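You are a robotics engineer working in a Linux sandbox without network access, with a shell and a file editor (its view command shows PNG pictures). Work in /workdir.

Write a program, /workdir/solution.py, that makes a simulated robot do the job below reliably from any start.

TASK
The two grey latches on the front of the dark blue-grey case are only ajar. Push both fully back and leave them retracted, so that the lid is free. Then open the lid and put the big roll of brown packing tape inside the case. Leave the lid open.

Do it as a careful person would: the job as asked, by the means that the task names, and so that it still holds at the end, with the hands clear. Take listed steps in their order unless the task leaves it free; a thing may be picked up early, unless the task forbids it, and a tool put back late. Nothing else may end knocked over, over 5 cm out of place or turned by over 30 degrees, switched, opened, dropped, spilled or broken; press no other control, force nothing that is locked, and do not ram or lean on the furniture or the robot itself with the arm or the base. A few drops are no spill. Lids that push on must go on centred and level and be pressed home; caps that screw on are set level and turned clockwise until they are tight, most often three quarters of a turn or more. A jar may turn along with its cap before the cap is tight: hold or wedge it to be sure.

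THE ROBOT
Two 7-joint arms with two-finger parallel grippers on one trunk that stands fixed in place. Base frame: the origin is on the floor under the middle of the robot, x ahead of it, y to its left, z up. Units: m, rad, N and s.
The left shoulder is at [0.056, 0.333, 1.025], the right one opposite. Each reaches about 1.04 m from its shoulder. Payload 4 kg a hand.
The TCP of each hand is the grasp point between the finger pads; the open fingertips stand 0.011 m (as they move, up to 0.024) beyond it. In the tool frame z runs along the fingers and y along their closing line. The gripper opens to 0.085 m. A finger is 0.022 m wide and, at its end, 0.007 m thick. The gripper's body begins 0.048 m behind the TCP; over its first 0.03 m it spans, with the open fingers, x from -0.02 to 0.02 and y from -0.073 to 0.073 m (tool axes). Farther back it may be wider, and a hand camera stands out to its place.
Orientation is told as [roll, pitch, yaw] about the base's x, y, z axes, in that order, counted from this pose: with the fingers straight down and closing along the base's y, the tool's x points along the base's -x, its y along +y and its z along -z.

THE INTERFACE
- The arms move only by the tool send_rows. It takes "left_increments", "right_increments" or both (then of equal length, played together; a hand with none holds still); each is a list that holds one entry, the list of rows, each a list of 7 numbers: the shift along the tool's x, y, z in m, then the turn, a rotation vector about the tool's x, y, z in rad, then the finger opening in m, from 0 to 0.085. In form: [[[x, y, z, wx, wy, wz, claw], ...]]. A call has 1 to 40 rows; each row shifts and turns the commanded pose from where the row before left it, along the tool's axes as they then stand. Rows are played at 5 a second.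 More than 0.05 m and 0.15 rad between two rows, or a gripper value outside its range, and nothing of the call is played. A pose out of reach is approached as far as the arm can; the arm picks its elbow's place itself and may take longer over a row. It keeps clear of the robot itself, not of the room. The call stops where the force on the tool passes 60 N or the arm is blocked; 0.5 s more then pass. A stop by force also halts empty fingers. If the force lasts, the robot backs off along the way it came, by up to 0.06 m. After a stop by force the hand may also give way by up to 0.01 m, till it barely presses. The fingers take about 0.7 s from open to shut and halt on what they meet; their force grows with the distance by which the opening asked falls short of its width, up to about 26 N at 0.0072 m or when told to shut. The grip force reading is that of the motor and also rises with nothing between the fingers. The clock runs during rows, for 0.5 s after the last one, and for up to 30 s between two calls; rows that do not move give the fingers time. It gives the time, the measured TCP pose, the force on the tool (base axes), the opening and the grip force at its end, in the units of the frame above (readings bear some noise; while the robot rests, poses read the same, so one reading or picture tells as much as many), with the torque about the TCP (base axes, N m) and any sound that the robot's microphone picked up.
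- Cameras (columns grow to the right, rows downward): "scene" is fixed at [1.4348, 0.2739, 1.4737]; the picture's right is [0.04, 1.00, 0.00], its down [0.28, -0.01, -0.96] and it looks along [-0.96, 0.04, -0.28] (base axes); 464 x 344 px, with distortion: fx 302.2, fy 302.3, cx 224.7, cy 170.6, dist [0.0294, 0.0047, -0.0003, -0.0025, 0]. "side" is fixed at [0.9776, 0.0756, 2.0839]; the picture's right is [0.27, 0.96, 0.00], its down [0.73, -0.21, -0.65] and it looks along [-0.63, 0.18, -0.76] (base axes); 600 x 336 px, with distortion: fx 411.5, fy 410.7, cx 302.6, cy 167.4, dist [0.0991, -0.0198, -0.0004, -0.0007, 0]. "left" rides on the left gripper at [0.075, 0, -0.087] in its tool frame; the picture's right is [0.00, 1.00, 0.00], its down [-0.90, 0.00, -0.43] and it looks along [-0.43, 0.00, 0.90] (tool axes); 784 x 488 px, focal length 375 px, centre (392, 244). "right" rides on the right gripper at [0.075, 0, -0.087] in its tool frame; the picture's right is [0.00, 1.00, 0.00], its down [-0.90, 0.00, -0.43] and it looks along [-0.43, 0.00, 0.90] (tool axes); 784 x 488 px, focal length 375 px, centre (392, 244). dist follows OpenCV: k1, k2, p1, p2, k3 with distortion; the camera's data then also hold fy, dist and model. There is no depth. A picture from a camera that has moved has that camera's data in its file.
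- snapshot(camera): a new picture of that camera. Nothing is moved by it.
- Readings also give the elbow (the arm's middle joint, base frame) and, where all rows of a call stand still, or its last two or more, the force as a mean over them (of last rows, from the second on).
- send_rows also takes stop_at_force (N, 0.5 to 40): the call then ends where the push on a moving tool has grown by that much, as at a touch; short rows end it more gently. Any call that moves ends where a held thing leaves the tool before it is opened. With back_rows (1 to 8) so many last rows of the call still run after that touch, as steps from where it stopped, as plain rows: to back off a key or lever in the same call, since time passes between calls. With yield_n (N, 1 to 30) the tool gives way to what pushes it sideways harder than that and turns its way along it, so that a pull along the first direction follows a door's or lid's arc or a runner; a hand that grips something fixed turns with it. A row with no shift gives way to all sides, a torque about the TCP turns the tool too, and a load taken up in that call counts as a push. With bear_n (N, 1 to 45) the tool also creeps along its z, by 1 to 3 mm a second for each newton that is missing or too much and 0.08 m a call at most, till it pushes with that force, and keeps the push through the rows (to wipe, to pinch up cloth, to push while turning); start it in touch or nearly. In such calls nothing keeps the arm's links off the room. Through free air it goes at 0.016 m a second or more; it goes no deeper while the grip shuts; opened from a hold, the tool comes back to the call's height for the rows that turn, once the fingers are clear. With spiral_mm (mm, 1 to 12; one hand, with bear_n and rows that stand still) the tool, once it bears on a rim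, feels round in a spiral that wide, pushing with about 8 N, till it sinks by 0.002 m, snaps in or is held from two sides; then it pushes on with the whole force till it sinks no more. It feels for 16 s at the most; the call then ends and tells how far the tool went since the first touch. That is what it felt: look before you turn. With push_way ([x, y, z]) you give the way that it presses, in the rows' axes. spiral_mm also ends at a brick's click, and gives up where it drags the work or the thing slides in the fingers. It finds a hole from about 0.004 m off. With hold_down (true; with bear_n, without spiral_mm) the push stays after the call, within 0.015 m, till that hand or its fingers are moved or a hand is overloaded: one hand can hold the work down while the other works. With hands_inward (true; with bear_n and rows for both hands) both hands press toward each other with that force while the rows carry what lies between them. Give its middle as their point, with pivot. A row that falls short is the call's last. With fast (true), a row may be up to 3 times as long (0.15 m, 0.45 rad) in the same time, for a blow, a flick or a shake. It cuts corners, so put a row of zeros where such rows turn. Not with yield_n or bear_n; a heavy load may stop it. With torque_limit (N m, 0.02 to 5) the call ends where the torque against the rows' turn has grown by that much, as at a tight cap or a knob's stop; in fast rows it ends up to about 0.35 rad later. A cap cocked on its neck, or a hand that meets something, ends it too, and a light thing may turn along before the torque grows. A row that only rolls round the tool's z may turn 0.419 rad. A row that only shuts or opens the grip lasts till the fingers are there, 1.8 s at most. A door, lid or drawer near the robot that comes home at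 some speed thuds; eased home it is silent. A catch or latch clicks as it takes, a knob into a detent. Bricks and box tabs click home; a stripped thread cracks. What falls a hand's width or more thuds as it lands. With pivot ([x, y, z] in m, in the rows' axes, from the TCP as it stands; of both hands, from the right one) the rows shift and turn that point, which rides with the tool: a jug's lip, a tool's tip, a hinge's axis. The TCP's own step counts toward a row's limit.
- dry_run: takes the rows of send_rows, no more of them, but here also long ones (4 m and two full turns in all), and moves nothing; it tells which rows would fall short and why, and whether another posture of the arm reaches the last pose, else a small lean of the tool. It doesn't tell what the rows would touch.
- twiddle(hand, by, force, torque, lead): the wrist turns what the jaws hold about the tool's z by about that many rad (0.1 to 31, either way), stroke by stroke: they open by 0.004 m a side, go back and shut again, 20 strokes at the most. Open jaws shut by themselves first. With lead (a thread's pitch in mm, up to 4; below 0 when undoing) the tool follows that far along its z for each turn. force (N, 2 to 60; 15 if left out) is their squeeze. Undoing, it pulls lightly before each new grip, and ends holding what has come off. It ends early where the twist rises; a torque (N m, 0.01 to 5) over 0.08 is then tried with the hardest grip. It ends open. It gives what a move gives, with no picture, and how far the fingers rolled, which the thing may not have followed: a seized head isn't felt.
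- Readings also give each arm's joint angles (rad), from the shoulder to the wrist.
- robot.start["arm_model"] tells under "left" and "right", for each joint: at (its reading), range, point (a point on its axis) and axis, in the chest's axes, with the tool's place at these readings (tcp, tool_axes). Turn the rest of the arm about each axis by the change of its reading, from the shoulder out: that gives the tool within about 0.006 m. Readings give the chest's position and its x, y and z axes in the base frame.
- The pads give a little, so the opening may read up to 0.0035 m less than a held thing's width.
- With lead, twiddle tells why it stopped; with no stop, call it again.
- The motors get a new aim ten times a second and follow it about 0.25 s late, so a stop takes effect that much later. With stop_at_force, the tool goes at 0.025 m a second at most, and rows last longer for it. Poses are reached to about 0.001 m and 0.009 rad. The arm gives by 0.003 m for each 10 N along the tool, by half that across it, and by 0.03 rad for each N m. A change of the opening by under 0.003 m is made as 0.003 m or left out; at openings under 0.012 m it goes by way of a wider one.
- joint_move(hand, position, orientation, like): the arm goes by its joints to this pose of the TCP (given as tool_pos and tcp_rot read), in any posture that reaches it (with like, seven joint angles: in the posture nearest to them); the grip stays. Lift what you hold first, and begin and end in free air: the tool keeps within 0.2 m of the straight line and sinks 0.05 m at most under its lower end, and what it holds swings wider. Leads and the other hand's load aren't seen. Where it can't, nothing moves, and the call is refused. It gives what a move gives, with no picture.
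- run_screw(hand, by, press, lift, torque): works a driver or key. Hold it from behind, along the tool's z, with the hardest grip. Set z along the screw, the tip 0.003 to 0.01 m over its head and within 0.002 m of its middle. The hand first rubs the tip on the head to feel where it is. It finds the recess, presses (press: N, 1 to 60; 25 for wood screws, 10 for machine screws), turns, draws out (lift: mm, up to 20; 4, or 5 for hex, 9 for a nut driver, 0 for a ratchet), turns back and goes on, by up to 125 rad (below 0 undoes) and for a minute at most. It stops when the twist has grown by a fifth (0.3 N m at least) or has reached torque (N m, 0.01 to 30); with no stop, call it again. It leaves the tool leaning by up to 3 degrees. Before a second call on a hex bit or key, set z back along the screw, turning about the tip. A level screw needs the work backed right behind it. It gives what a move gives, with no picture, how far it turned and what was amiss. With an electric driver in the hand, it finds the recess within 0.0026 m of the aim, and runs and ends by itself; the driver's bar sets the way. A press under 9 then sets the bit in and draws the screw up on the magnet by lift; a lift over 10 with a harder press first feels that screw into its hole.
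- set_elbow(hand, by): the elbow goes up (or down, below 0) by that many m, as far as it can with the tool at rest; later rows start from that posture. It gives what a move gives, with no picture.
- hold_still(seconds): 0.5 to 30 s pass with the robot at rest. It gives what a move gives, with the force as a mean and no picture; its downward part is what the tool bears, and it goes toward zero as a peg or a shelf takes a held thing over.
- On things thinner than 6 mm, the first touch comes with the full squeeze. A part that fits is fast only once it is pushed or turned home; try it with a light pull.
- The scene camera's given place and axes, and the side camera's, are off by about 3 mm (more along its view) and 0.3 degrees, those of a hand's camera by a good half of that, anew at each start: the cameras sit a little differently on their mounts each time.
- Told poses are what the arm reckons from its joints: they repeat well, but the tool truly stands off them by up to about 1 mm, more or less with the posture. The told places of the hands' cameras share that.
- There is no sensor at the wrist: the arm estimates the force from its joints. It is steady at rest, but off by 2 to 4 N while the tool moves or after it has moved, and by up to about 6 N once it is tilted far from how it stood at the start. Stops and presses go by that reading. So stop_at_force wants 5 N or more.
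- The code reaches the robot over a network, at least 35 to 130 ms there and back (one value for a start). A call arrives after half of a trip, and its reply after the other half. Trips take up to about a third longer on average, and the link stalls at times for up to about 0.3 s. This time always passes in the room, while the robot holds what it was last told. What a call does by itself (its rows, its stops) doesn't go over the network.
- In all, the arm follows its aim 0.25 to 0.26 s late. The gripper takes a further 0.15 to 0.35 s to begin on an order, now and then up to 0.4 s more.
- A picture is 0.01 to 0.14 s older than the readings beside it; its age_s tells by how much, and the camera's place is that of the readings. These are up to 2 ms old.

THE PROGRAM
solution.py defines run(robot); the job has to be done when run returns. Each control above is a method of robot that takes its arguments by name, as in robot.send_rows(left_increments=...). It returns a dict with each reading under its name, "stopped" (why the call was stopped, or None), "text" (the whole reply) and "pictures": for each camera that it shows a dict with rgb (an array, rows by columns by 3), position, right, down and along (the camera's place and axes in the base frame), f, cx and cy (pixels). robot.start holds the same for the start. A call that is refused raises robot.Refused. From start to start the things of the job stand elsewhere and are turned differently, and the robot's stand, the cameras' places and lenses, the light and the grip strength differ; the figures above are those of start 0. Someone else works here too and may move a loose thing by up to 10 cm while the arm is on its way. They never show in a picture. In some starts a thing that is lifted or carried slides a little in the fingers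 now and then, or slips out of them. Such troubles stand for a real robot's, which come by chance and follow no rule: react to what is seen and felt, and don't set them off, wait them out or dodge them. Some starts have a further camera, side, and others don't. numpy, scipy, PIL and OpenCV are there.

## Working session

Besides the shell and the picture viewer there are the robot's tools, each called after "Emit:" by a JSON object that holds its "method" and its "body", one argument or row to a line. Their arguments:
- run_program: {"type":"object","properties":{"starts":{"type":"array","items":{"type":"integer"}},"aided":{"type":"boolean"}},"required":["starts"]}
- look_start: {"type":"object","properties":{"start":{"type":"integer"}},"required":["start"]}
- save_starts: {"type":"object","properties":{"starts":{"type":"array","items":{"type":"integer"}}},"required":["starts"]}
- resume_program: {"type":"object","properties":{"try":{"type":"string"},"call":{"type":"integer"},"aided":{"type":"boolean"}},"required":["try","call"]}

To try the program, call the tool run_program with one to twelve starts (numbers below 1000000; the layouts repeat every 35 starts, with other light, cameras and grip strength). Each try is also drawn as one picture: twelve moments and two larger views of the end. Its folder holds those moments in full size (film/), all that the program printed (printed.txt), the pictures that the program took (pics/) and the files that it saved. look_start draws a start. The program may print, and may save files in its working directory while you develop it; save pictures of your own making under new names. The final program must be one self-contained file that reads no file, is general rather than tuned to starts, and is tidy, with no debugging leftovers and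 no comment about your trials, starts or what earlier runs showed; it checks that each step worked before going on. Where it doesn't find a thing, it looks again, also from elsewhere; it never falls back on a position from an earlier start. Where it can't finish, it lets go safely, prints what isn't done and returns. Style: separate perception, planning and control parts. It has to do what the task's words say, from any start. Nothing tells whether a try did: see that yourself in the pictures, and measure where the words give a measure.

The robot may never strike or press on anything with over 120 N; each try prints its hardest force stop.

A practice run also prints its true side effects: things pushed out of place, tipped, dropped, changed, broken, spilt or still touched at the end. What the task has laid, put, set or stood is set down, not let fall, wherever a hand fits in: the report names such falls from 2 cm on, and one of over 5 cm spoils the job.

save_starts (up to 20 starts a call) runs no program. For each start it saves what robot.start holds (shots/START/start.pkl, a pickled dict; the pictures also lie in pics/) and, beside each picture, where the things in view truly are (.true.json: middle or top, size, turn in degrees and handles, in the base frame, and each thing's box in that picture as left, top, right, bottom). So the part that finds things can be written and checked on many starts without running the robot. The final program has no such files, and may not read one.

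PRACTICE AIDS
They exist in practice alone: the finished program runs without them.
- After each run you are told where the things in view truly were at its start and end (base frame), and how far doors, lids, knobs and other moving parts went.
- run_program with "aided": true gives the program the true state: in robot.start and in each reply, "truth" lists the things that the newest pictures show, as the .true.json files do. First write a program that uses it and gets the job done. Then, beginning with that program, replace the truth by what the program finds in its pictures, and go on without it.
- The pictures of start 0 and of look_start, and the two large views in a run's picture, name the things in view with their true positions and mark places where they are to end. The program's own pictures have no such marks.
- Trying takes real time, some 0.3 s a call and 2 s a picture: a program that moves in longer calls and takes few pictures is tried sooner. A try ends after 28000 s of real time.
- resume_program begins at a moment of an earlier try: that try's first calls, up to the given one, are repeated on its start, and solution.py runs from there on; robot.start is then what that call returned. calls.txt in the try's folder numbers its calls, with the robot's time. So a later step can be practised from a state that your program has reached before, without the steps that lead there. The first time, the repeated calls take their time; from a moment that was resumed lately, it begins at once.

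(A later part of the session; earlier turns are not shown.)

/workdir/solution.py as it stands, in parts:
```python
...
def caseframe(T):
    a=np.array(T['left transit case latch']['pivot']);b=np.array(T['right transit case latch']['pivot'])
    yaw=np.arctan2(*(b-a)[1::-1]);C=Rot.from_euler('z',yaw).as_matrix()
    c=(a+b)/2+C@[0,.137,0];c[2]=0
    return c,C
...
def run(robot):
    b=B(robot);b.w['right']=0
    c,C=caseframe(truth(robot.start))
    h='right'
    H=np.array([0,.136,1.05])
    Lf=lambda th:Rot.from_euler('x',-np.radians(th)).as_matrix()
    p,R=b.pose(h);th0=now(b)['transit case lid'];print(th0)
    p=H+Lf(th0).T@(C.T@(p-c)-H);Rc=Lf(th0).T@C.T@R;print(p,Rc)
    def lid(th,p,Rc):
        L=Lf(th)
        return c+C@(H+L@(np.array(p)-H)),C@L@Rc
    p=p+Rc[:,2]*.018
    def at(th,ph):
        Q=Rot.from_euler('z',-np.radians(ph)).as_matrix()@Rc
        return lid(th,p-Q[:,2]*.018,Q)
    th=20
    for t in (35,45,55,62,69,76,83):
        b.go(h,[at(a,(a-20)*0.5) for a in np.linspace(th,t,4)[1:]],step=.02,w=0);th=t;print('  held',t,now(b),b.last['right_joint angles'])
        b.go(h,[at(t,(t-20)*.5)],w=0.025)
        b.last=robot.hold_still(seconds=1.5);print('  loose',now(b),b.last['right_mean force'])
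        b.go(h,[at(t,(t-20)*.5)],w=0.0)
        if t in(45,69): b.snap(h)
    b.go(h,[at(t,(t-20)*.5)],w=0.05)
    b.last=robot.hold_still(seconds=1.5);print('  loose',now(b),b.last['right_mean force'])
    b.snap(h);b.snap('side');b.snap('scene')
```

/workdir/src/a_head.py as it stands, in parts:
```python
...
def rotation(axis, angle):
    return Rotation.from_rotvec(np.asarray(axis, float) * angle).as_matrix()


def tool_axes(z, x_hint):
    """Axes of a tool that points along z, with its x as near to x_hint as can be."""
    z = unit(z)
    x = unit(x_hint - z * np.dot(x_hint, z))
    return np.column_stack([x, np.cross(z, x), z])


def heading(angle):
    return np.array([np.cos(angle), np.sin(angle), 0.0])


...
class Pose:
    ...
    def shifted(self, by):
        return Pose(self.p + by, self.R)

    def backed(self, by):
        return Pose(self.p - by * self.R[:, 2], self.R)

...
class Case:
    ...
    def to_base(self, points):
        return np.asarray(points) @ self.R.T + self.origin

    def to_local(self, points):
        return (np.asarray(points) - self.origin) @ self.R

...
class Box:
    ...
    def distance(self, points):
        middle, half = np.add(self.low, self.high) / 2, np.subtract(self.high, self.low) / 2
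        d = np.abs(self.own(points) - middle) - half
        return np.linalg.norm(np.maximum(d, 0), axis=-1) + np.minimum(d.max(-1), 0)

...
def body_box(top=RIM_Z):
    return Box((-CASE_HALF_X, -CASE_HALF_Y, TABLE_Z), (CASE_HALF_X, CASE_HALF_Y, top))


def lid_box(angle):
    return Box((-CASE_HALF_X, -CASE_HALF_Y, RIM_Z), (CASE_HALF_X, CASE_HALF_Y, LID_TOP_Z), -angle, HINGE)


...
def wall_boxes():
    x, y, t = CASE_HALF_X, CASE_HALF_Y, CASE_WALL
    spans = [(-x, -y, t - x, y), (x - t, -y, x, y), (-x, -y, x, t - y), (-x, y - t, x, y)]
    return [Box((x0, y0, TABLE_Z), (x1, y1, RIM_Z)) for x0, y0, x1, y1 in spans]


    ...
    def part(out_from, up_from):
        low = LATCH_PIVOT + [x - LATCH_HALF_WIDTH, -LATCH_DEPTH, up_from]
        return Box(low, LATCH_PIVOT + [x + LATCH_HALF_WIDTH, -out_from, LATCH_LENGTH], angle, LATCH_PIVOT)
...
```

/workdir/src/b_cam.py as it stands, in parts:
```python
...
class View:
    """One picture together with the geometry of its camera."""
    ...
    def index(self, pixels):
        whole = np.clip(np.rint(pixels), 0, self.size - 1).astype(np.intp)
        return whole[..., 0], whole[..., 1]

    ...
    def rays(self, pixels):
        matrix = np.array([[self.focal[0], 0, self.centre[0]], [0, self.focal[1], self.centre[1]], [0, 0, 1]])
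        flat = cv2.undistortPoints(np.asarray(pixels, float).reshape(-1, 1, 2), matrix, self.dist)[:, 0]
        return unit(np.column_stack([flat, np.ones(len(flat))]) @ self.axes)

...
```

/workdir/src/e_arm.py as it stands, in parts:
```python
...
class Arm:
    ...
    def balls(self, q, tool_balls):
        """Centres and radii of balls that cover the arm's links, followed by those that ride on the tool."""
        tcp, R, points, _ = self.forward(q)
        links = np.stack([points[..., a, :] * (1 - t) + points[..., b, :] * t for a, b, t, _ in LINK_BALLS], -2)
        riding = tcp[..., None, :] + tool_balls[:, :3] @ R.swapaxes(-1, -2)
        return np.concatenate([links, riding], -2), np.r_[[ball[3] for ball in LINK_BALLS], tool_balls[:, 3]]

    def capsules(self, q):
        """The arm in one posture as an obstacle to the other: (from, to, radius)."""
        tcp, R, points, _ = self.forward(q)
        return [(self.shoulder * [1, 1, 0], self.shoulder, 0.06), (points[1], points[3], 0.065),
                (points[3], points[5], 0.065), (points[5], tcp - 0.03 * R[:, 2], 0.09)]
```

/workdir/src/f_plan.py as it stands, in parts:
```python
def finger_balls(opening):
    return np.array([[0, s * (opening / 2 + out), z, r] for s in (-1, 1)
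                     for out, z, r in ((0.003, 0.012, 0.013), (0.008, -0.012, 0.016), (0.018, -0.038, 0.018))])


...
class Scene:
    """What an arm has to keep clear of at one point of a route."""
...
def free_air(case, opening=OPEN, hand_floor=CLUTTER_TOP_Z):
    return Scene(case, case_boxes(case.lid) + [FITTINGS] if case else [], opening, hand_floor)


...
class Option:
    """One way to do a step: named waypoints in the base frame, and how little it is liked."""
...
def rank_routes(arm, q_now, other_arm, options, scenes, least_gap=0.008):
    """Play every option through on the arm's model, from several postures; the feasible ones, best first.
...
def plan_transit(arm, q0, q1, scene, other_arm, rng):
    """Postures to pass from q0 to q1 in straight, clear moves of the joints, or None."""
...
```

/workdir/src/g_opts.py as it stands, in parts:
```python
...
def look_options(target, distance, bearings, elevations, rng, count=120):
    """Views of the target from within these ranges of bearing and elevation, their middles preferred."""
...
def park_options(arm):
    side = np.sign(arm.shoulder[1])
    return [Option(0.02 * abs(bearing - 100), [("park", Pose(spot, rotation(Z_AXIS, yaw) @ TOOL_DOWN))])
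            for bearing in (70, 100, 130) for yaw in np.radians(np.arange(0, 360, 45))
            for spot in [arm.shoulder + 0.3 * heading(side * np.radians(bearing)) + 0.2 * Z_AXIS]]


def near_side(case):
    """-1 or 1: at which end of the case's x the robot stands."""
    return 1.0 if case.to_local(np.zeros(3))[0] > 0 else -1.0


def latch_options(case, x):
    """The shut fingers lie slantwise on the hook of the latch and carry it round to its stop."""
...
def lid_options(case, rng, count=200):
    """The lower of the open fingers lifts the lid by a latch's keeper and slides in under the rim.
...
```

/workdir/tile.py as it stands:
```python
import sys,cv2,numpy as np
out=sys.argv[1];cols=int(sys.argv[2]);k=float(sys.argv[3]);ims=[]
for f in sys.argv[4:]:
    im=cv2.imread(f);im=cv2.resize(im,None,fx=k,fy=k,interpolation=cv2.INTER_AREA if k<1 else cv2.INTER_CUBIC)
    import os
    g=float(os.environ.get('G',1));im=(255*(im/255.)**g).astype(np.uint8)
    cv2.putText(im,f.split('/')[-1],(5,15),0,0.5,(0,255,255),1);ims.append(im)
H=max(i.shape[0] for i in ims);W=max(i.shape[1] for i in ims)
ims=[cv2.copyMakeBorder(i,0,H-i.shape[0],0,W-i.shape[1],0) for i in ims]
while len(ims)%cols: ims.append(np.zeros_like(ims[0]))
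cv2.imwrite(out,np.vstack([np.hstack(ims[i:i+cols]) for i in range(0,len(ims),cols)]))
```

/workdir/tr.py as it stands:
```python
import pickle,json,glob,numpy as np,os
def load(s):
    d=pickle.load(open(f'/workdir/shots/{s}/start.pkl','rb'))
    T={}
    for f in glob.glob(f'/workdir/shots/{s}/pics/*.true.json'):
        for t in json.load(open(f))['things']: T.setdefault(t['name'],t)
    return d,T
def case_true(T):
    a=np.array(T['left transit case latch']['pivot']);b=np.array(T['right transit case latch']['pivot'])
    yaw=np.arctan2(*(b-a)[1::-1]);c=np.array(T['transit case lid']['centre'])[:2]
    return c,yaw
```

View /workdir/v/a.png

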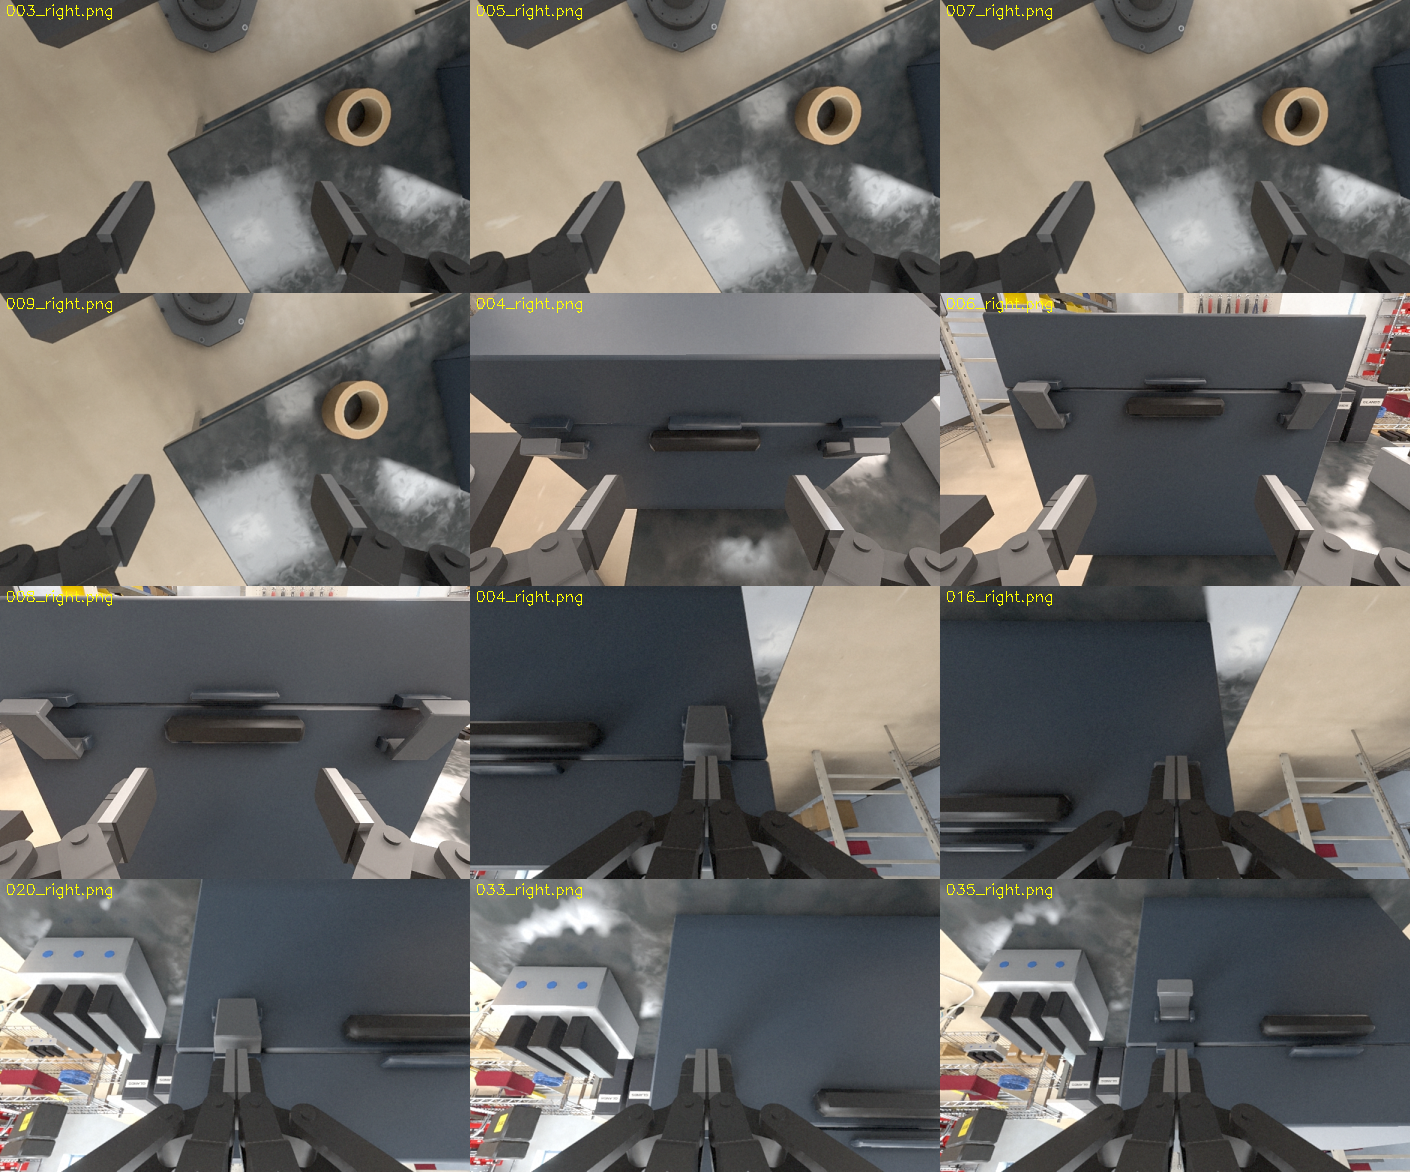

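```bash
cd /workdir && cat >> src/g_opts.py <<'EOF'


GRIP_DEPTH, GRIP_TIP, GRIP_OPENING = 0.028, 0.022, 0.052


def roll_grip(bearing, tilt, flip):
    """The tool as it pinches the roll's wall, told from the middle of the roll.

    It points down, tilted about its closing line toward the bearing."""
    outward = heading(bearing + np.pi / 2) * flip[0]
    z = np.sin(tilt) * heading(bearing) - np.cos(tilt) * Z_AXIS
    depth = GRIP_DEPTH - FINGER_HALF_WIDTH * np.sin(tilt)
    pinched = outward * (ROLL_OUTER + ROLL_INNER) / 2 + (ROLL_HEIGHT - depth) / 2 * Z_AXIS
    return Pose(pinched + z * (depth / 2 / np.cos(tilt) - GRIP_TIP), tool_axes(z, flip[1] * np.cross(outward, z)))


def bearing_of(point, seen_from):
    return np.arctan2(point[1] - seen_from[1], point[0] - seen_from[0])


def carry_options(case, roll, shoulder, spots, rng, count=400):
    """Pinch the roll by its wall, carry it over the table and the rim, and set it down flat on one of the spots."""
    start = np.array([*roll, TABLE_Z + ROLL_HEIGHT / 2])
    options = []
    for spot in spots[rng.integers(len(spots), size=count)]:
        end = spot + ROLL_HEIGHT / 2 * Z_AXIS
        inside = body_box().distance(case.to_local(end)) < 0
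        tilt, lean = np.radians(rng.choice((0, 0, 8, 16, 24))), np.radians(rng.choice((0, 15, 30))) * inside
        aside, turn = rng.normal(0, (0.5 if tilt else 2.0, 0.4))
        grip = roll_grip(bearing_of(start, shoulder) + aside, tilt, rng.choice((-1, 1), 2))
        turn += (bearing_of(end, shoulder) - bearing_of(start, shoulder) + np.pi) % (2 * np.pi) - np.pi

        def held(middle, turned=0.0, leaned=0.0):
            R = rotation(heading(bearing_of(middle, shoulder) - np.pi / 2), leaned) @ rotation(Z_AXIS, turned * turn)
            return Pose(middle + R @ grip.p, R @ grip.R)

        top = RIM_Z + 0.03 + ROLL_HEIGHT / 2 + ROLL_OUTER * np.sin(lean) if inside else start[2] + 0.06
        x, y, _ = case.to_local(start)
        out = case.to_base([x, min(y, -0.27), start[2] + 0.06])
        before = case.to_base([(x + case.to_local(end)[0]) / 2, -0.27, top]) if inside else out
        lowering = [held(np.array([*end[:2], z]), 1, share * lean)
                    for z, share in ((top, 1), ((top + end[2]) / 2, 0.3), (end[2] + 0.04, 0))]
        way = [("ready", held(start).backed(0.13)), ("near", held(start).backed(0.045)), ("grasp", held(start)),
               ("lift", held(start + 0.025 * Z_AXIS)), ("carry", held(out)), ("carry", held(before, 0.5 * inside, lean)),
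               ("over", lowering[0]), ("lower", lowering[1]), ("lower", lowering[2]), ("set", held(end, 1)),
               ("leave", held(end, 1).backed(0.05)), ("leave", lowering[1].shifted(0.03 * Z_AXIS)),
               ("leave", lowering[0].shifted(0.03 * Z_AXIS))]
        camera_beyond = grip.R[:, 0] @ case.R[:, 0] * -near_side(case)
        cost = 2.0 * tilt + 0.8 * lean + 0.1 * abs(turn) + 0.25 * max(camera_beyond, 0)
        options.append(Option(cost, way))
    boxes = wall_boxes() + [lid_box(case.lid), FITTINGS]
    return options, [Scene(case, boxes, GRIP_OPENING, TABLE_Z - 0.03)] * len(options[0].way)


def spots_inside(case):
    return case.to_base([[x, y, CASE_FLOOR_Z] for x in np.linspace(-0.085, 0.085, 7) for y in np.linspace(-0.045, 0.045, 5)])
EOF
cat > t5.py <<'EOF'
import glob
exec(''.join(open(f).read() for f in sorted(glob.glob('src/[a-g]*.py'))))
from tr import *
import time,sys
np.set_printoptions(precision=2,suppress=True,linewidth=200)
rng=np.random.default_rng(0)
for s in range(35):
    d,T=load(s);c,yaw=case_true(T);K=Case(*c,yaw,lid=LID_STOP);t=time.time()
    roll=np.array(T['packing tape roll']['centre'])[:2]
    A={h:Arm(d,h) for h in HANDS};q={h:np.array(d[h+'_joint angles']) for h in HANDS}
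    park={}
    for h,o in zip(HANDS,HANDS[::-1]):
        r=rank_routes(A[h],q[h],A[o].capsules(q[o]),park_options(A[h]),[free_air(K)],0.03)
        park[h]=r[0].start
    out=[]
    for h,o in zip(HANDS,HANDS[::-1]):
        opts,sc=carry_options(K,roll,A[h].shoulder,spots_inside(K),rng)
        r=rank_routes(A[h],q[h],A[o].capsules(park[o]),opts,sc)
        out.append('%s d=%.2f/%.2f %3d %s'%(h[0],np.linalg.norm(roll-A[h].shoulder[:2]),np.linalg.norm(c-A[h].shoulder[:2]),len(r),'%.2f %.2f'%(r[0].cost,r[0].option.cost) if r else '  -     - '))
    print('%2d'%s,K.to_local([*roll,0])[:2],' | '.join(out),'%.1fs'%(time.time()-t))
EOF
python3 t5.py
```

```text
 0 [-0.08 -0.5 ] l d=0.46/0.58 430 0.44 0.25 | r d=0.92/1.22   0   -     -  2.6s
 1 [ 0.07 -0.5 ] l d=0.89/0.81   0   -     -  | r d=0.40/0.74  62 1.53 1.00 1.0s
 2 [ 0.01 -0.62] l d=0.95/0.64   0   -     -  | r d=0.68/0.89   0   -     -  0.4s
 3 [-0.18 -0.45] l d=0.85/0.93   0   -     -  | r d=0.30/0.71  84 1.55 0.71 0.8s
 4 [-0.01 -0.31] l d=0.52/0.52 318 0.62 0.27 | r d=0.99/1.14   0   -     -  1.8s
 5 [ 0.14 -0.25] l d=0.96/0.83   0   -     -  | r d=0.61/0.71  78 1.25 0.90 1.0s
 6 [-0.11 -0.53] l d=0.76/0.72  74 1.30 1.01 | r d=0.62/1.02   0   -     -  0.9s
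 7 [-0.11 -0.52] l d=0.41/0.49 408 0.59 0.39 | r d=0.80/1.14   0   -     -  2.4s
 8 [-0.06 -0.55] l d=0.86/0.72   0   -     -  | r d=0.68/0.99   0   -     -  0.3s
 9 [-0.04 -0.45] l d=0.88/0.82   0   -     -  | r d=0.32/0.63 219 0.64 0.49 1.4s
10 [-0.18 -0.3 ] l d=0.33/0.48 169 0.52 0.29 | r d=0.81/1.11   0   -     -  1.4s
11 [-0.03 -0.42] l d=0.95/0.72   0   -     -  | r d=0.64/0.76  66 1.82 0.98 0.8s
12 [-0.08 -0.52] l d=0.90/0.93   0   -     -  | r d=0.31/0.69  95 1.27 0.73 0.9s
13 [-0.17 -0.35] l d=0.58/0.67 199 0.94 0.48 | r d=0.61/0.97   0   -     -  1.5s
14 [-0.05 -0.33] l d=1.04/1.17   0   -     -  | r d=0.38/0.57 238 0.78 0.39 1.6s
15 [ 0.11 -0.4 ] l d=0.86/0.72   0   -     -  | r d=0.84/1.01   0   -     -  0.3s
16 [ 0.11 -0.3 ] l d=1.02/0.88   0   -     -  | r d=0.58/0.67 153 0.78 0.49 1.3s
17 [ 0.02 -0.25] l d=0.95/0.92   0   -     -  | r d=0.55/0.70  73 1.31 1.03 1.0s
18 [ 0.21 -0.33] l d=1.02/0.69   0   -     -  | r d=0.85/0.77   0   -     -  0.3s
19 [ 0.11 -0.22] l d=0.96/0.85   0   -     -  | r d=0.60/0.68  61 1.34 0.81 0.9s
20 [-0.03 -0.31] l d=0.93/0.92   0   -     -  | r d=0.45/0.66 173 0.77 0.52 1.4s
21 [ 0.1  -0.26] l d=1.10/0.97   0   -     -  | r d=0.63/0.67 172 0.97 0.76 1.3s
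22 [-0.08 -0.52] l d=0.87/0.88   0   -     -  | r d=0.31/0.70  73 0.91 0.68 0.9s
23 [-0.27 -0.58] l d=0.67/0.53 312 0.67 0.33 | r d=0.76/1.09   0   -     -  2.3s
24 [-0.07 -0.39] l d=0.85/0.89   0   -     -  | r d=0.45/0.77  18 1.76 1.23 0.8s
25 [-0.19 -0.27] l d=0.77/0.92   0   -     -  | r d=0.34/0.66 105 0.85 0.43 1.1s
26 [ 0.13 -0.26] l d=0.88/0.72   0   -     -  | r d=0.94/0.98   0   -     -  0.3s
27 [ 0.   -0.51] l d=0.99/0.70   0   -     -  | r d=0.67/0.80  19 2.42 1.48 0.7s
28 [-0.06 -0.46] l d=1.04/1.01   0   -     -  | r d=0.45/0.70 168 0.93 0.77 1.4s
29 [-0.05 -0.54] l d=0.71/0.57 272 0.93 0.55 | r d=0.54/0.91   0   -     -  1.8s
30 [-0.17 -0.32] l d=0.57/0.67 174 0.90 0.52 | r d=0.61/0.96   0   -     -  1.5s
31 [-0.05 -0.58] l d=0.71/0.49 218 0.77 0.36 | r d=0.96/1.10   0   -     -  2.0s
32 [-0.11 -0.24] l d=0.73/0.71   8 2.57 1.49 | r d=0.58/0.79  27 2.36 1.20 0.8s
33 [-0.08 -0.55] l d=0.84/0.67  28 2.42 0.89 | r d=0.59/0.91   0   -     -  0.7s
34 [-0.11 -0.39] l d=0.97/0.99   0   -     -  | r d=0.41/0.67 245 0.83 0.69 1.6s
```

```bash
cd /workdir && G=0.7 python3 tile.py v/a.png 3 0.8 $(for s in 2 8 15 18 26 33; do echo shots/$s/pics/*side.png; done)
```

```text
(no output)
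```

View /workdir/v/a.png

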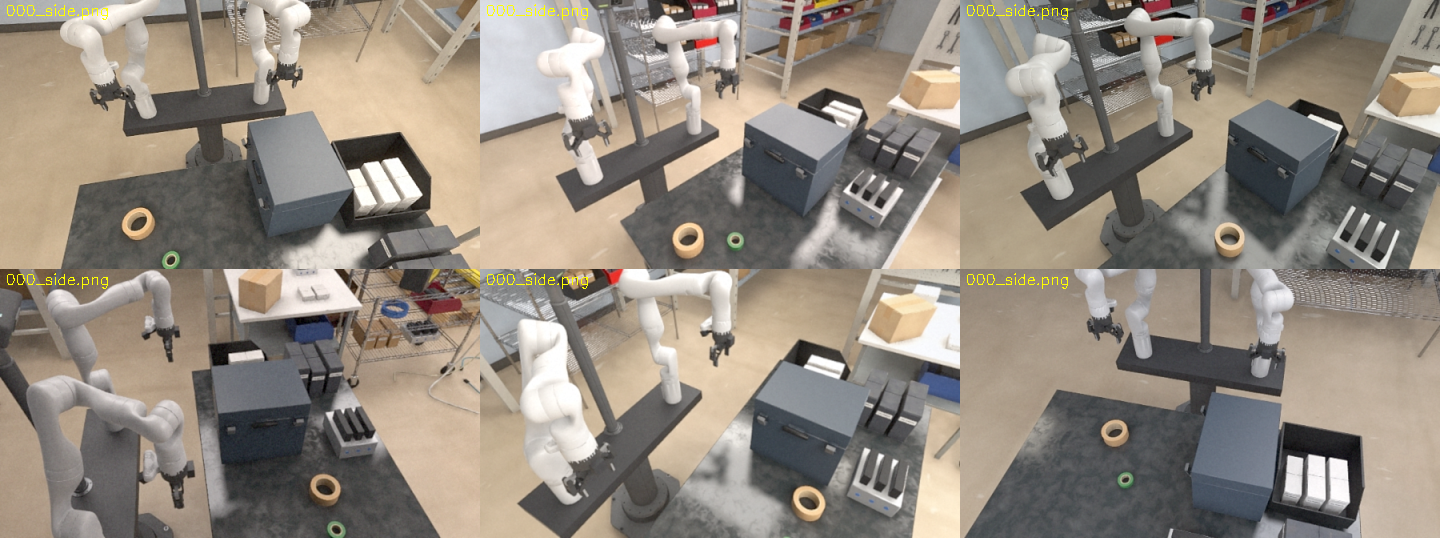

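```bash
cd /workdir && python3 - <<'EOF'
s=open('src/g_opts.py').read()
old=s[s.index('    outward = heading(bearing + np.pi / 2) * flip[0]'):s.index('def bearing_of')]
new='''    outward = heading(bearing + np.pi / 2) * flip[0]
    z = np.sin(tilt) * heading(bearing) - np.cos(tilt) * Z_AXIS
    depth = GRIP_DEPTH * np.sqrt(np.cos(tilt))
    tips = (outward * (ROLL_OUTER + ROLL_INNER) / 2 + heading(bearing) * depth * np.tan(tilt) / 2
            + Z_AXIS * (ROLL_HEIGHT / 2 - depth + FINGER_HALF_WIDTH * np.sin(tilt)))
    return Pose(tips - GRIP_TIP * z, tool_axes(z, flip[1] * np.cross(outward, z)))


'''
s=s.replace(old,new)
s=s.replace("tilt, lean = np.radians(rng.choice((0, 0, 8, 16, 24))), np.radians(rng.choice((0, 15, 30))) * inside",
"tilt = np.radians(rng.choice((0, 0, 8, 16, 24) if inside else np.arange(0, 60, 8)))\n        lean = np.radians(rng.choice((0, 15, 30))) * inside")
open('src/g_opts.py','w').write(s)
EOF
cat > src/h_ctl.py <<'EOF'


# ======================================================================================
# Control
# ======================================================================================

class Body:
    """The robot's arms and cameras, behind a few plain commands."""

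    def __init__(self, robot):
        self.robot, self.reading = robot, robot.start
        self.arms = {hand: Arm(robot.start, hand) for hand in HANDS}
        self.fixed_cameras = [name for name in robot.start["pictures"] if name not in HANDS]
        self.aims = {hand: self.pose(hand) for hand in HANDS}
        self.openings = dict.fromkeys(HANDS, OPEN)

    def joints(self, hand):
        return np.asarray(self.reading[f"{hand}_joint angles"], float)

    def pose(self, hand):
        turn = Rotation.from_euler("xyz", self.reading[f"{hand}_tcp_rot"]).as_matrix()
        return Pose(np.asarray(self.reading[f"{hand}_tool_pos"], float), turn @ TOOL_DOWN)

    def force(self, hand):
        return np.asarray(self.reading[f"{hand}_ft_force"], float)

    def width(self, hand):
        return self.reading[f"{hand}_width"]

    def send(self, hand, rows, **options):
        """Play the rows; whether all of them were played in full."""
        for first in range(0, len(rows), 40):
            self.reading = self.robot.send_rows(**{f"{hand}_increments": [rows[first:first + 40]]}, **options)
            if self.reading["stopped"] or "out of reach" in self.reading["text"]:
                self.aims[hand] = self.pose(hand)
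                return False
        return True

    def follow(self, hand, poses, step=0.035, turn=0.1, **options):
        """Go straight from pose to pose, in rows of at most this step (m) and turn (rad)."""
        rows = []
        for pose in poses:
            at = self.aims[hand]
            spin = Rotation.from_matrix(at.R.T @ pose.R).as_rotvec()
            count = int(np.ceil(max(np.linalg.norm(pose.p - at.p) / step, np.linalg.norm(spin) / turn, 1)))
            for i in range(count):
                axes = at.R @ rotation(spin, i / count)
                rows.append(np.r_[(pose.p - at.p) @ axes / count, spin / count, self.openings[hand]].tolist())
            self.aims[hand] = pose
        return self.send(hand, rows, **options)

    def grip(self, hand, opening):
        if opening != self.openings[hand]:
            self.openings[hand] = opening
            self.send(hand, [[0.0] * 6 + [opening]] * 3)

    def take_posture(self, hand, q):
        """Go there by the joints; whether the arm arrived."""
        pose = self.arms[hand].pose(q)
        angles = Rotation.from_matrix(pose.R @ TOOL_DOWN).as_euler("xyz")
        try:
            self.reading = self.robot.joint_move(hand=hand, position=pose.p.tolist(), orientation=angles.tolist(), like=q.tolist())
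        except self.robot.Refused:
            return False
        self.aims[hand] = self.pose(hand)
        return not self.reading["stopped"]

    def view(self, camera, picture=None):
        """A picture (a new one, if none is given) with the robot's own arms marked as hidden."""
        view = View(picture or self.robot.snapshot(camera=camera)["pictures"][camera])
        for hand, arm in self.arms.items():
            fingers = finger_balls(self.width(hand))
            if hand == camera:
                pose = self.pose(hand)
                view.hide(pose.p + fingers[:, :3] @ pose.R.T, fingers[:, 3] + 0.002)
            else:
                centres, radii = arm.balls(self.joints(hand), np.vstack([HAND_BALLS, fingers]))
                view.hide(centres, radii + 0.008)
        return view

    def fixed_views(self):
        return [self.view(camera) for camera in self.fixed_cameras]
EOF
python3 - <<'EOF'
s=open('/workdir/src/b_cam.py').read()
s+='''
    def hide(self, centres, radii):
        """Mark what these balls cover."""
        cols, rows = np.meshgrid(np.arange(1.5, self.size[0], 4), np.arange(1.5, self.size[1], 4))
        offsets = centres - self.position
        along = self.rays(np.column_stack([cols.ravel(), rows.ravel()])) @ offsets.T
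        covered = ((along > 0) & ((offsets ** 2).sum(1) - along ** 2 < radii ** 2)).any(1).reshape(cols.shape)
        self.hidden |= cv2.resize(covered.astype(np.uint8), tuple(self.size.tolist()), interpolation=cv2.INTER_NEAREST) > 0
'''
open('/workdir/src/b_cam.py','w').write(s)
EOF
cat > dev_a.py <<'EOF'

# ---- aided development flow
np.set_printoptions(precision=3, suppress=True, linewidth=200)
TR = {}
def upd(r):
    for t in r.get('truth', []): TR[t['name']] = t
def true_case():
    a=np.array(TR['left transit case latch']['pivot']);b=np.array(TR['right transit case latch']['pivot'])
    yaw=np.arctan2(*(b-a)[1::-1]); h=np.array(TR['transit case lid']['pivot'])
    c=(a+b)/2+rotation(Z_AXIS,yaw)@[0,.136,0]
    return Case(c[0],c[1],yaw)
def other(h): return HANDS[1-HANDS.index(h)]
class Dev:
    def __init__(s, robot):
        s.b=Body(robot); s.rng=np.random.default_rng(0); upd(robot.start)
        s.case=true_case(); s.parks={}
        for h in HANDS:
            s.parks[h]=rank_routes(s.b.arms[h],s.b.joints(h),s.caps(other(h)),park_options(s.b.arms[h]),[free_air(replace(s.case,lid=LID_STOP))],0.03)[0].start
    def caps(s,h,q=None): return s.b.arms[h].capsules(s.b.joints(h) if q is None else q)
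    def transit(s,h,q):
        if np.abs(s.b.joints(h)-q).max()<0.15: return True
        hops=plan_transit(s.b.arms[h],s.b.joints(h),q,free_air(s.case,s.b.width(h)),s.caps(other(h)),s.rng)
        if not hops: print('no transit'); return False
        for p in hops:
            ok=s.b.take_posture(h,p)
            print(' hop',h,ok,'t',s.b.reading['t'],'dq %.2f'%np.abs(s.b.joints(h)-p).max(),s.b.reading['stopped'])
            if not ok: return False
        return True
    def routes(s,make,hands=HANDS,gap=0.008):
        out=[]
        for h in hands:
            o,sc=make(s.b.arms[h]); out+=rank_routes(s.b.arms[h],s.b.joints(h),s.caps(other(h),s.parks[other(h)]),o,sc,gap)
        return sorted(out,key=lambda r:r.cost)
    def begin(s,routes,opening):
        for r in routes[:5]:
            s.transit(other(r.hand),s.parks[other(r.hand)]); s.b.grip(r.hand,opening)
            if s.transit(r.hand,r.start):
                s.b.follow(r.hand,[r.option.way[0][1]]); print('route',r.hand,'%.2f %.2f'%(r.cost,r.option.cost),r.start); return r
    def go(s,r,*names,**kw):
        ok=s.b.follow(r.hand,r.option.part(*names),**kw); s.rep(r.hand,names,ok); return ok
    def rep(s,h,name,ok):
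        R=s.b.reading
        print(' ',name,ok,'t',R['t'],'err',(s.b.pose(h).p-s.b.aims[h].p)@s.case.R*1e3,'F',s.b.force(h)@s.case.R,'w',s.b.width(h),R['stopped'] or '',[l for l in R['text'].split('\n') if 'heard' in l])
    def snap(s,c):
        r=s.b.robot.snapshot(camera=c); upd(r)
        print('  snap',c,{t['name'][:18]:t.get('now') for t in r['truth'] if 'now' in t})
    def look(s,hands):
        tgt=s.case.to_base([0,-0.1,1.03]); fr=s.case.yaw-np.pi/2+near_side(s.case)*0.45
        rs=s.routes(lambda a:(look_options(tgt,0.45,(fr-0.55,fr+0.55),(0.35,0.85),s.rng),[free_air(s.case)]),hands,0.03)
        r=s.begin(rs,OPEN); s.snap(r.hand)
def run(robot):
    s=Dev(robot); b=s.b
    seen=set()
    for x in LATCH_XS:
        rs=s.routes(lambda a:latch_options(s.case,x)); h=rs[0].hand
        if h not in seen: s.look([h]); seen.add(h); rs=s.routes(lambda a:latch_options(s.case,x),[h])
        r=s.begin(rs,0.0); s.snap(h)
        s.go(r,'above'); s.go(r,'push',step=0.004); s.go(r,'leave'); s.snap(h)
    rs=s.routes(lambda a:lid_options(s.case,s.rng)); r=s.begin(rs,OPEN); h=r.hand; s.snap(h)
    s.go(r,'near'); s.snap(h); s.go(r,'hook',step=0.005); s.go(r,'lift',step=0.005); s.snap(h); s.go(r,'enter',step=0.01); s.snap(h)
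    sw=r.option.part('swing')
    for i in range(0,15,5):
        ok=b.follow(h,sw[i:i+5],step=0.012,turn=0.05); s.rep(h,'swing',ok)
    s.snap(h); s.go(r,'leave',step=0.015); s.snap(h); s.snap('scene'); s.snap('side')
    s.case=replace(s.case,lid=LID_STOP)
    roll=np.array(TR['packing tape roll']['centre'])[:2]
    rs=s.routes(lambda a:carry_options(s.case,roll,a.shoulder,spots_inside(s.case),s.rng))
    if not rs: print('no carry'); return
    r=s.begin(rs,GRIP_OPENING); h=r.hand; s.snap(h); print(roll,TR['packing tape roll']['centre'])
    s.go(r,'near'); s.go(r,'grasp',step=0.01); b.grip(h,0.0); s.rep(h,'grip',1)
    s.go(r,'lift',step=0.01); s.snap(h); s.go(r,'carry','over',step=0.025,turn=0.08); s.snap(h); s.go(r,'lower',step=0.025,turn=0.08); s.snap(h)
    ok=b.follow(h,[r.option.part('set')[0].shifted([0,0,-0.012])],step=0.003,stop_at_force=8); s.rep(h,'set',ok)
    print('set at',(b.pose(h).p-r.option.part('set')[0].p)*1e3)
    b.grip(h,0.042); s.go(r,'leave'); s.snap(h)
    s.transit(h,s.parks[h]); s.snap('side')
EOF
cat src/[a-h]*.py dev_a.py > solution.py; python3 -c "import solution"
```

```text
(no output)
```

Emit:
{"method": "run_program", "body": {
  "starts": [0,25],
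  "aided": true
}}

```text
start 0: the program ran to its end; ended at 124 s after 61 calls; force stops 0; side effects: none; picture: runs/009_start0/film.png
truly, at the start (base frame, m): left transit case latch middle [0.227, 0.685, 1.035], turned to 25.0 degrees (shut 0.0, open 80.0); right transit case latch middle [0.411, 0.869, 1.035], turned to 25.0 degrees (shut 0.0, open 80.0); transit case lid middle [0.211, 0.885, 1.102], turned to -0.0 degrees (shut 0.0, open 105.0); packing tape roll middle [0.503, 0.471, 0.824], turned -1.0 degrees; transit case middle [0.216, 0.88, 0.925], turned 45.0 degrees
truly, at the end (base frame, m): left transit case latch middle [0.216, 0.682, 1.016], turned to 80.0 degrees (shut 0.0, open 80.0); right transit case latch middle [0.396, 0.869, 1.016], turned to 80.0 degrees (shut 0.0, open 80.0); transit case lid middle [0.034, 1.036, 1.168], turned to 105.0 degrees (shut 0.0, open 105.0); packing tape roll middle [0.218, 0.921, 0.832], turned 42.0 degrees; transit case middle [0.199, 0.879, 0.925], turned 46.0 degrees
truly, parts that move: left transit case latch turns from 0 (shut) to 80 (open) degrees: 25 at the start, 25 to 80 on the way, 80 at the end; right transit case latch turns from 0 (shut) to 80 (open) degrees: 25 at the start, 25 to 80 on the way, 80 at the end; transit case lid turns from 0 (shut) to 105 (open) degrees: -0 at the start, -0 to 105 on the way, 105 at the end
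0.0853  []
  snap left {'left transit case ': 80.0, 'right transit case': 80.0, 'transit case lid': 10.9}
  swing True t 66.3 err [ 1.701 -0.093  0.331] F [ 3.751 -1.05  -0.8  ] w 0.0853  []
  swing True t 70.8 err [0.796 0.435 0.611] F [ 7.695  4.759 -3.7  ] w 0.0847  []
  swing True t 75.3 err [ 0.911  2.33  -0.533] F [1.471 5.024 2.8  ] w 0.0853  []
  snap left {'left transit case ': 80.0, 'right transit case': 80.0, 'transit case lid': 105.0}
  ('leave',) True t 77.2 err [0.967 0.176 1.019] F [1.973 2.41  2.8  ] w 0.0847  []
  snap left {'left transit case ': 80.0, 'right transit case': 80.0, 'transit case lid': 105.0}
  snap scene {'left transit case ': 80.0, 'right transit case': 80.0, 'transit case lid': 105.0}
  snap side {'left transit case ': 80.0, 'right transit case': 80.0, 'transit case lid': 105.0}
 hop left True t 85.5 dq 0.02 None
 hop left True t 88.4 dq 0.02 None
route left 0.66 0.32 [-0.171  0.35   0.103  1.678 -0.039  1.116  0.92 ]
  snap left {'left transit case ': 80.0, 'right transit case': 80.0, 'transit case lid': 105.0}
[0.503 0.471] [0.503, 0.471, 0.824]
  ('near',) True t 91.1 err [-0.34  -0.733 -1.3  ] F [-0.145  1.131  1.5  ] w 0.0519  []
  ('grasp',) True t 92.6 err [ 0.084 -0.591 -0.6  ] F [ 0.213 -0.212  1.1  ] w 0.0519  []
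  grip 1 t 94.3 err [ 0.014 -0.662 -0.5  ] F [0.282 0.142 0.6  ] w 0.0203  []
  ('lift',) True t 95.5 err [ 0.508 -0.448  0.1  ] F [-0.074  1.202 -3.1  ] w 0.0203  []
  snap left {'left transit case ': 80.0, 'right transit case': 80.0, 'transit case lid': 105.0}
  ('carry', 'over') True t 101.7 err [-0.809  0.181 -1.705] F [ 0.355 -0.494 -1.9  ] w 0.0203  []
  snap left {'left transit case ': 80.0, 'right transit case': 80.0, 'transit case lid': 105.0}
  ('lower',) True t 104.6 err [ 0.498 -0.624 -1.2  ] F [-0.356  0.777 -1.4  ] w 0.0203  []
  snap left {'left transit case ': 80.0, 'right transit case': 80.0, 'transit case lid': 105.0}
  set False t 108.5 err [0. 0. 0.] F [ 0.142 -0.141  2.2  ] w 0.0203 stopped in row 16 (left hand): the force on the tool changed by as much as was asked; the commanded pose now lies on the row's line, as far along as the tool got []
set at [1.093 0.109 1.2  ]
  ('leave',) True t 112.6 err [ 0.323 -0.241  0.295] F [-0.64   1.483  1.3  ] w 0.042  []
  snap left {'left transit case ': 80.0, 'right transit case': 80.0, 'transit case lid': 105.0}
 hop left True t 123.5 dq 0.09 None
  snap side {'left transit case ': 80.0, 'right transit case': 80.0, 'transit case lid': 105.0}

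start 25: the program ran to its end; ended at 122 s after 63 calls; force stops 0; side effects: none; picture: runs/009_start25/film.png
truly, at the start (base frame, m): left transit case latch middle [0.518, -0.324, 1.035], turned to 25.0 degrees (shut 0.0, open 80.0); right transit case latch middle [0.702, -0.508, 1.035], turned to 25.0 degrees (shut 0.0, open 80.0); transit case lid middle [0.717, -0.308, 1.102], turned to -0.0 degrees (shut 0.0, open 105.0); packing tape roll middle [0.398, -0.366, 0.824], turned 106.0 degrees; transit case middle [0.712, -0.313, 0.925], turned -45.0 degrees
truly, at the end (base frame, m): left transit case latch middle [0.509, -0.308, 1.016], turned to 80.0 degrees (shut 0.0, open 80.0); right transit case latch middle [0.688, -0.496, 1.016], turned to 80.0 degrees (shut 0.0, open 80.0); transit case lid middle [0.872, -0.143, 1.168], turned to 105.0 degrees (shut 0.0, open 105.0); packing tape roll middle [0.685, -0.339, 0.832], turned 81.0 degrees; transit case middle [0.707, -0.3, 0.925], turned -47.0 degrees
truly, parts that move: left transit case latch turns from 0 (shut) to 80 (open) degrees: 25 at the start, 25 to 80 on the way, 80 at the end; right transit case latch turns from 0 (shut) to 80 (open) degrees: 25 at the start, 25 to 80 on the way, 80 at the end; transit case lid turns from 0 (shut) to 105 (open) degrees: -0 at the start, -0 to 105 on the way, 105 at the end
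se lid': 10.7}
  swing True t 69.5 err [-0.373 -2.386  2.312] F [-0.435 -4.1   -3.6  ] w 0.0852  []
  swing True t 73.1 err [-0.737  0.158 -0.351] F [-1.84  -0.702 -0.6  ] w 0.0852  []
  swing True t 76.8 err [-2.598  6.102 -1.633] F [-2.676  3.967  0.1  ] w 0.0852  []
  snap left {'left transit case ': 80.0, 'right transit case': 80.0, 'transit case lid': 103.4}
  ('leave',) True t 78.7 err [-1.575  0.139 -0.281] F [-2.827  0.573  0.2  ] w 0.0852  []
  snap left {'left transit case ': 80.0, 'right transit case': 80.0, 'transit case lid': 105.0}
  snap scene {'left transit case ': 80.0, 'right transit case': 80.0, 'transit case lid': 105.0}
  snap side {'left transit case ': 80.0, 'right transit case': 80.0, 'transit case lid': 105.0}
 hop left True t 84.6 dq 0.02 None
 hop left True t 89.0 dq 0.00 None
 hop right True t 93.9 dq 0.01 None
route right 0.93 0.25 [ 0.046  0.072  0.081  2.044 -0.007  1.026  0.965]
  snap right {'left transit case ': 80.0, 'right transit case': 80.0, 'transit case lid': 105.0}
[ 0.398 -0.366] [0.398, -0.366, 0.824]
  ('near',) True t 95.9 err [-0.285 -0.995  0.1  ] F [ 1.341 -0.923 -0.5  ] w 0.0528  []
  ('grasp',) True t 97.4 err [-0.072 -0.924  0.1  ] F [ 0.28  -1.132 -1.3  ] w 0.0528  []
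  grip 1 t 99.2 err [-0.214 -0.924  0.2  ] F [-1.344 -0.067  0.   ] w 0.02  []
  ('lift',) True t 100.3 err [-0.003 -1.278 -0.   ] F [ 0.845 -1.417 -3.7  ] w 0.02  []
  snap right {'left transit case ': 80.0, 'right transit case': 80.0, 'transit case lid': 105.0}
  ('carry', 'over') True t 105.6 err [-0.101 -0.503 -0.677] F [ 0.702 -1.84  -3.8  ] w 0.02  []
  snap right {'left transit case ': 80.0, 'right transit case': 80.0, 'transit case lid': 105.0}
  ('lower',) True t 108.4 err [ 0.015 -0.582 -0.9  ] F [ 0.067 -1.202 -2.3  ] w 0.02  []
  snap right {'left transit case ': 80.0, 'right transit case': 80.0, 'transit case lid': 105.0}
  set False t 112.3 err [0. 0. 0.] F [ 0.988 -0.71  -1.4  ] w 0.02 stopped in row 16 (right hand): the force on the tool changed by as much as was asked; the commanded pose now lies on the row's line, as far along as the tool got []
set at [0.2   0.176 2.2  ]
  ('leave',) True t 116.4 err [ 0.605 -0.93  -0.577] F [-1.768 -0.207 -1.1  ] w 0.0424  []
  snap right {'left transit case ': 80.0, 'right transit case': 80.0, 'transit case lid': 105.0}
 hop right True t 119.2 dq 0.06 None
 hop right True t 121.7 dq 0.03 None
  snap side {'left transit case ': 80.0, 'right transit case': 80.0, 'transit case lid': 105.0}
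```

```bash
cd /workdir && head -42 runs/009_start0/printed.txt | cut -c1-170; head -40 runs/009_start25/printed.txt | grep -v hop | cut -c1-170; ls runs/009_start0/pics | tr '\n' ' '
```

```text
 hop right True t 8.4 dq 0.12 None
 hop left True t 11.0 dq 0.01 None
 hop left True t 14.7 dq 0.01 None
route left 0.40 0.18 [ 0.911  0.829  1.211  1.674  0.593  1.401 -1.728]
  snap left {'left transit case ': 25.0, 'right transit case': 25.0, 'transit case lid': -0.0}
 hop left True t 21.4 dq 0.00 None
route left 0.63 0.52 [ 0.469  1.228  2.081  1.731 -0.321  1.275 -2.422]
  snap left {'left transit case ': 25.0, 'right transit case': 25.0, 'transit case lid': -0.0}
  ('above',) True t 23.1 err [ 0.118  0.181 -0.141] F [ 0.142 -0.141  0.5  ] w 0.0  []
  ('push',) True t 28.9 err [ 0.034  0.293 10.499] F [-2.765  2.75  24.2  ] w 0.0  []
  ('leave',) True t 30.4 err [-0.035 -0.62   0.259] F [-0.287  1.413 -1.2  ] w 0.0  []
  snap left {'left transit case ': 80.0, 'right transit case': 25.1, 'transit case lid': -0.0}
 hop left True t 33.6 dq 0.01 None
 hop left True t 38.2 dq 0.03 None
route left 0.88 0.63 [-0.369  0.699  0.171  1.099  0.971  1.43  -0.321]
  snap left {'left transit case ': 80.0, 'right transit case': 25.1, 'transit case lid': -0.0}
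  ('above',) True t 39.9 err [ 0.462  0.674 -0.364] F [-0.496  0.211  1.2  ] w 0.0  []
  ('push',) True t 45.7 err [-0.046  0.501  9.976] F [-1.627  0.066 16.   ] w 0.0  []
  ('leave',) True t 47.0 err [-0.822 -0.272 -0.164] F [-0.215  1.06  -0.6  ] w 0.0  []
  snap left {'left transit case ': 80.0, 'right transit case': 80.0, 'transit case lid': -0.0}
 hop left True t 51.8 dq 0.01 None
 hop left True t 54.8 dq 0.05 None
route left 2.31 1.36 [-0.129  0.511  0.46   2.083  1.974  0.95  -1.298]
  snap left {'left transit case ': 80.0, 'right transit case': 80.0, 'transit case lid': -0.0}
  ('near',) True t 56.5 err [ 0.515 -0.066  0.007] F [0.703 1.416 2.1  ] w 0.0847  []
  snap left {'left transit case ': 80.0, 'right transit case': 80.0, 'transit case lid': -0.0}
  ('hook',) True t 58.1 err [-0.013 -0.396 -0.993] F [0.069 0.778 1.6  ] w 0.0847  []
  ('lift',) True t 60.1 err [ 0.111 -0.127 -1.948] F [ 0.137  1.697 -5.4  ] w 0.0853  []
  snap left {'left transit case ': 80.0, 'right transit case': 80.0, 'transit case lid': 4.7}
  ('enter',) True t 61.6 err [ 1.586 -4.146 -0.654] F [ 1.92  -3.884 -2.9  ] w 0.0853  []
  snap left {'left transit case ': 80.0, 'right transit case': 80.0, 'transit case lid': 10.9}
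  swing True t 66.3 err [ 1.701 -0.093  0.331] F [ 3.751 -1.05  -0.8  ] w 0.0853  []
  swing True t 70.8 err [0.796 0.435 0.611] F [ 7.695  4.759 -3.7  ] w 0.0847  []
  swing True t 75.3 err [ 0.911  2.33  -0.533] F [1.471 5.024 2.8  ] w 0.0853  []
  snap left {'left transit case ': 80.0, 'right transit case': 80.0, 'transit case lid': 105.0}
  ('leave',) True t 77.2 err [0.967 0.176 1.019] F [1.973 2.41  2.8  ] w 0.0847  []
  snap left {'left transit case ': 80.0, 'right transit case': 80.0, 'transit case lid': 105.0}
  snap scene {'left transit case ': 80.0, 'right transit case': 80.0, 'transit case lid': 105.0}
  snap side {'left transit case ': 80.0, 'right transit case': 80.0, 'transit case lid': 105.0}
 hop left True t 85.5 dq 0.02 None
 hop left True t 88.4 dq 0.02 None
route left 0.66 0.32 [-0.171  0.35   0.103  1.678 -0.039  1.116  0.92 ]
route right 0.18 0.10 [ 1.308 -0.857  0.468  1.733  0.805  1.486  2.467]
  snap right {'left transit case ': 25.0, 'right transit case': 25.0, 'transit case lid': -0.0}
route right 0.69 0.63 [ 1.644 -1.324  1.024  1.781  0.562  1.142  2.054]
  snap right {'left transit case ': 25.0, 'right transit case': 25.0, 'transit case lid': -0.0}
  ('above',) True t 18.0 err [-0.181 -0.176  0.436] F [-1.983 -1.267  0.2  ] w 0.0  []
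  ('push',) True t 23.7 err [ 0.469  0.076 10.076] F [-4.603 -2.604 20.8  ] w 0.0  []
  ('leave',) True t 25.1 err [ 0.115 -0.128  0.136] F [-1.912 -1.197 -0.3  ] w 0.0  []
  snap right {'left transit case ': 80.0, 'right transit case': 25.1, 'transit case lid': -0.0}
route right 0.61 0.52 [ 1.882 -1.324  1.164  1.097  0.753  1.308  2.37 ]
  snap right {'left transit case ': 80.0, 'right transit case': 25.1, 'transit case lid': -0.0}
  ('above',) True t 29.6 err [ 0.163 -0.668 -0.841] F [-0.995 -1.694  1.7  ] w 0.0  []
  ('push',) True t 35.3 err [-0.53   0.082 10.399] F [ 0.357  1.201 15.3  ] w 0.0  []
  ('leave',) True t 36.7 err [-0.532 -1.043 -0.141] F [-2.971 -0.558 -0.3  ] w 0.0  []
  snap right {'left transit case ': 80.0, 'right transit case': 80.0, 'transit case lid': -0.0}
route left 1.55 0.33 [ 1.353  0.801 -0.018  1.471 -1.167 -1.05  -0.98 ]
  snap left {'left transit case ': 80.0, 'right transit case': 80.0, 'transit case lid': -0.0}
  ('near',) True t 60.5 err [ 0.019 -0.057 -0.803] F [-3.605  0.505 -0.3  ] w 0.0852  []
  snap left {'left transit case ': 80.0, 'right transit case': 80.0, 'transit case lid': -0.0}
  ('hook',) True t 62.1 err [-0.047  0.224 -0.903] F [-3.54  -1.546 -1.   ] w 0.0852  []
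  ('lift',) True t 64.0 err [ 0.251 -0.457 -0.904] F [-0.072 -0.353 -6.9  ] w 0.0852  []
  snap left {'left transit case ': 80.0, 'right transit case': 80.0, 'transit case lid': 4.8}
  ('enter',) True t 65.8 err [ 0.629 -4.472 -0.725] F [-0.367 -5.019 -4.8  ] w 0.0852  []
  snap left {'left transit case ': 80.0, 'right transit case': 80.0, 'transit case lid': 10.7}
  swing True t 69.5 err [-0.373 -2.386  2.312] F [-0.435 -4.1   -3.6  ] w 0.0852  []
  swing True t 73.1 err [-0.737  0.158 -0.351] F [-1.84  -0.702 -0.6  ] w 0.0852  []
  swing True t 76.8 err [-2.598  6.102 -1.633] F [-2.676  3.967  0.1  ] w 0.0852  []
  snap left {'left transit case ': 80.0, 'right transit case': 80.0, 'transit case lid': 103.4}
  ('leave',) True t 78.7 err [-1.575  0.139 -0.281] F [-2.827  0.573  0.2  ] w 0.0852  []
  snap left {'left transit case ': 80.0, 'right transit case': 80.0, 'transit case lid': 105.0}
  snap scene {'left transit case ': 80.0, 'right transit case': 80.0, 'transit case lid': 105.0}
  snap side {'left transit case ': 80.0, 'right transit case': 80.0, 'transit case lid': 105.0}
000_left.json 000_left.png 000_right.json 000_right.png 000_scene.json 000_scene.png 000_side.json 000_side.png 007_left.json 007_left.png 012_left.json 012_left.png 017_left.json 017_left.png 022_left.json 022_left.png 027_left.json 027_left.png 033_left.json 033_left.png 035_left.json 035_left.png 039_left.json 039_left.png 041_left.json 041_left.png 047_left.json 047_left.png 049_left.json 049_left.png 050_scene.json 050_scene.png 051_side.json 051_side.png 057_left.json 057_left.png 063_left.json 063_left.png 066_left.json 066_left.png 068_left.json 068_left.png 073_left.json 073_left.png 076_side.json 076_side.png 
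```

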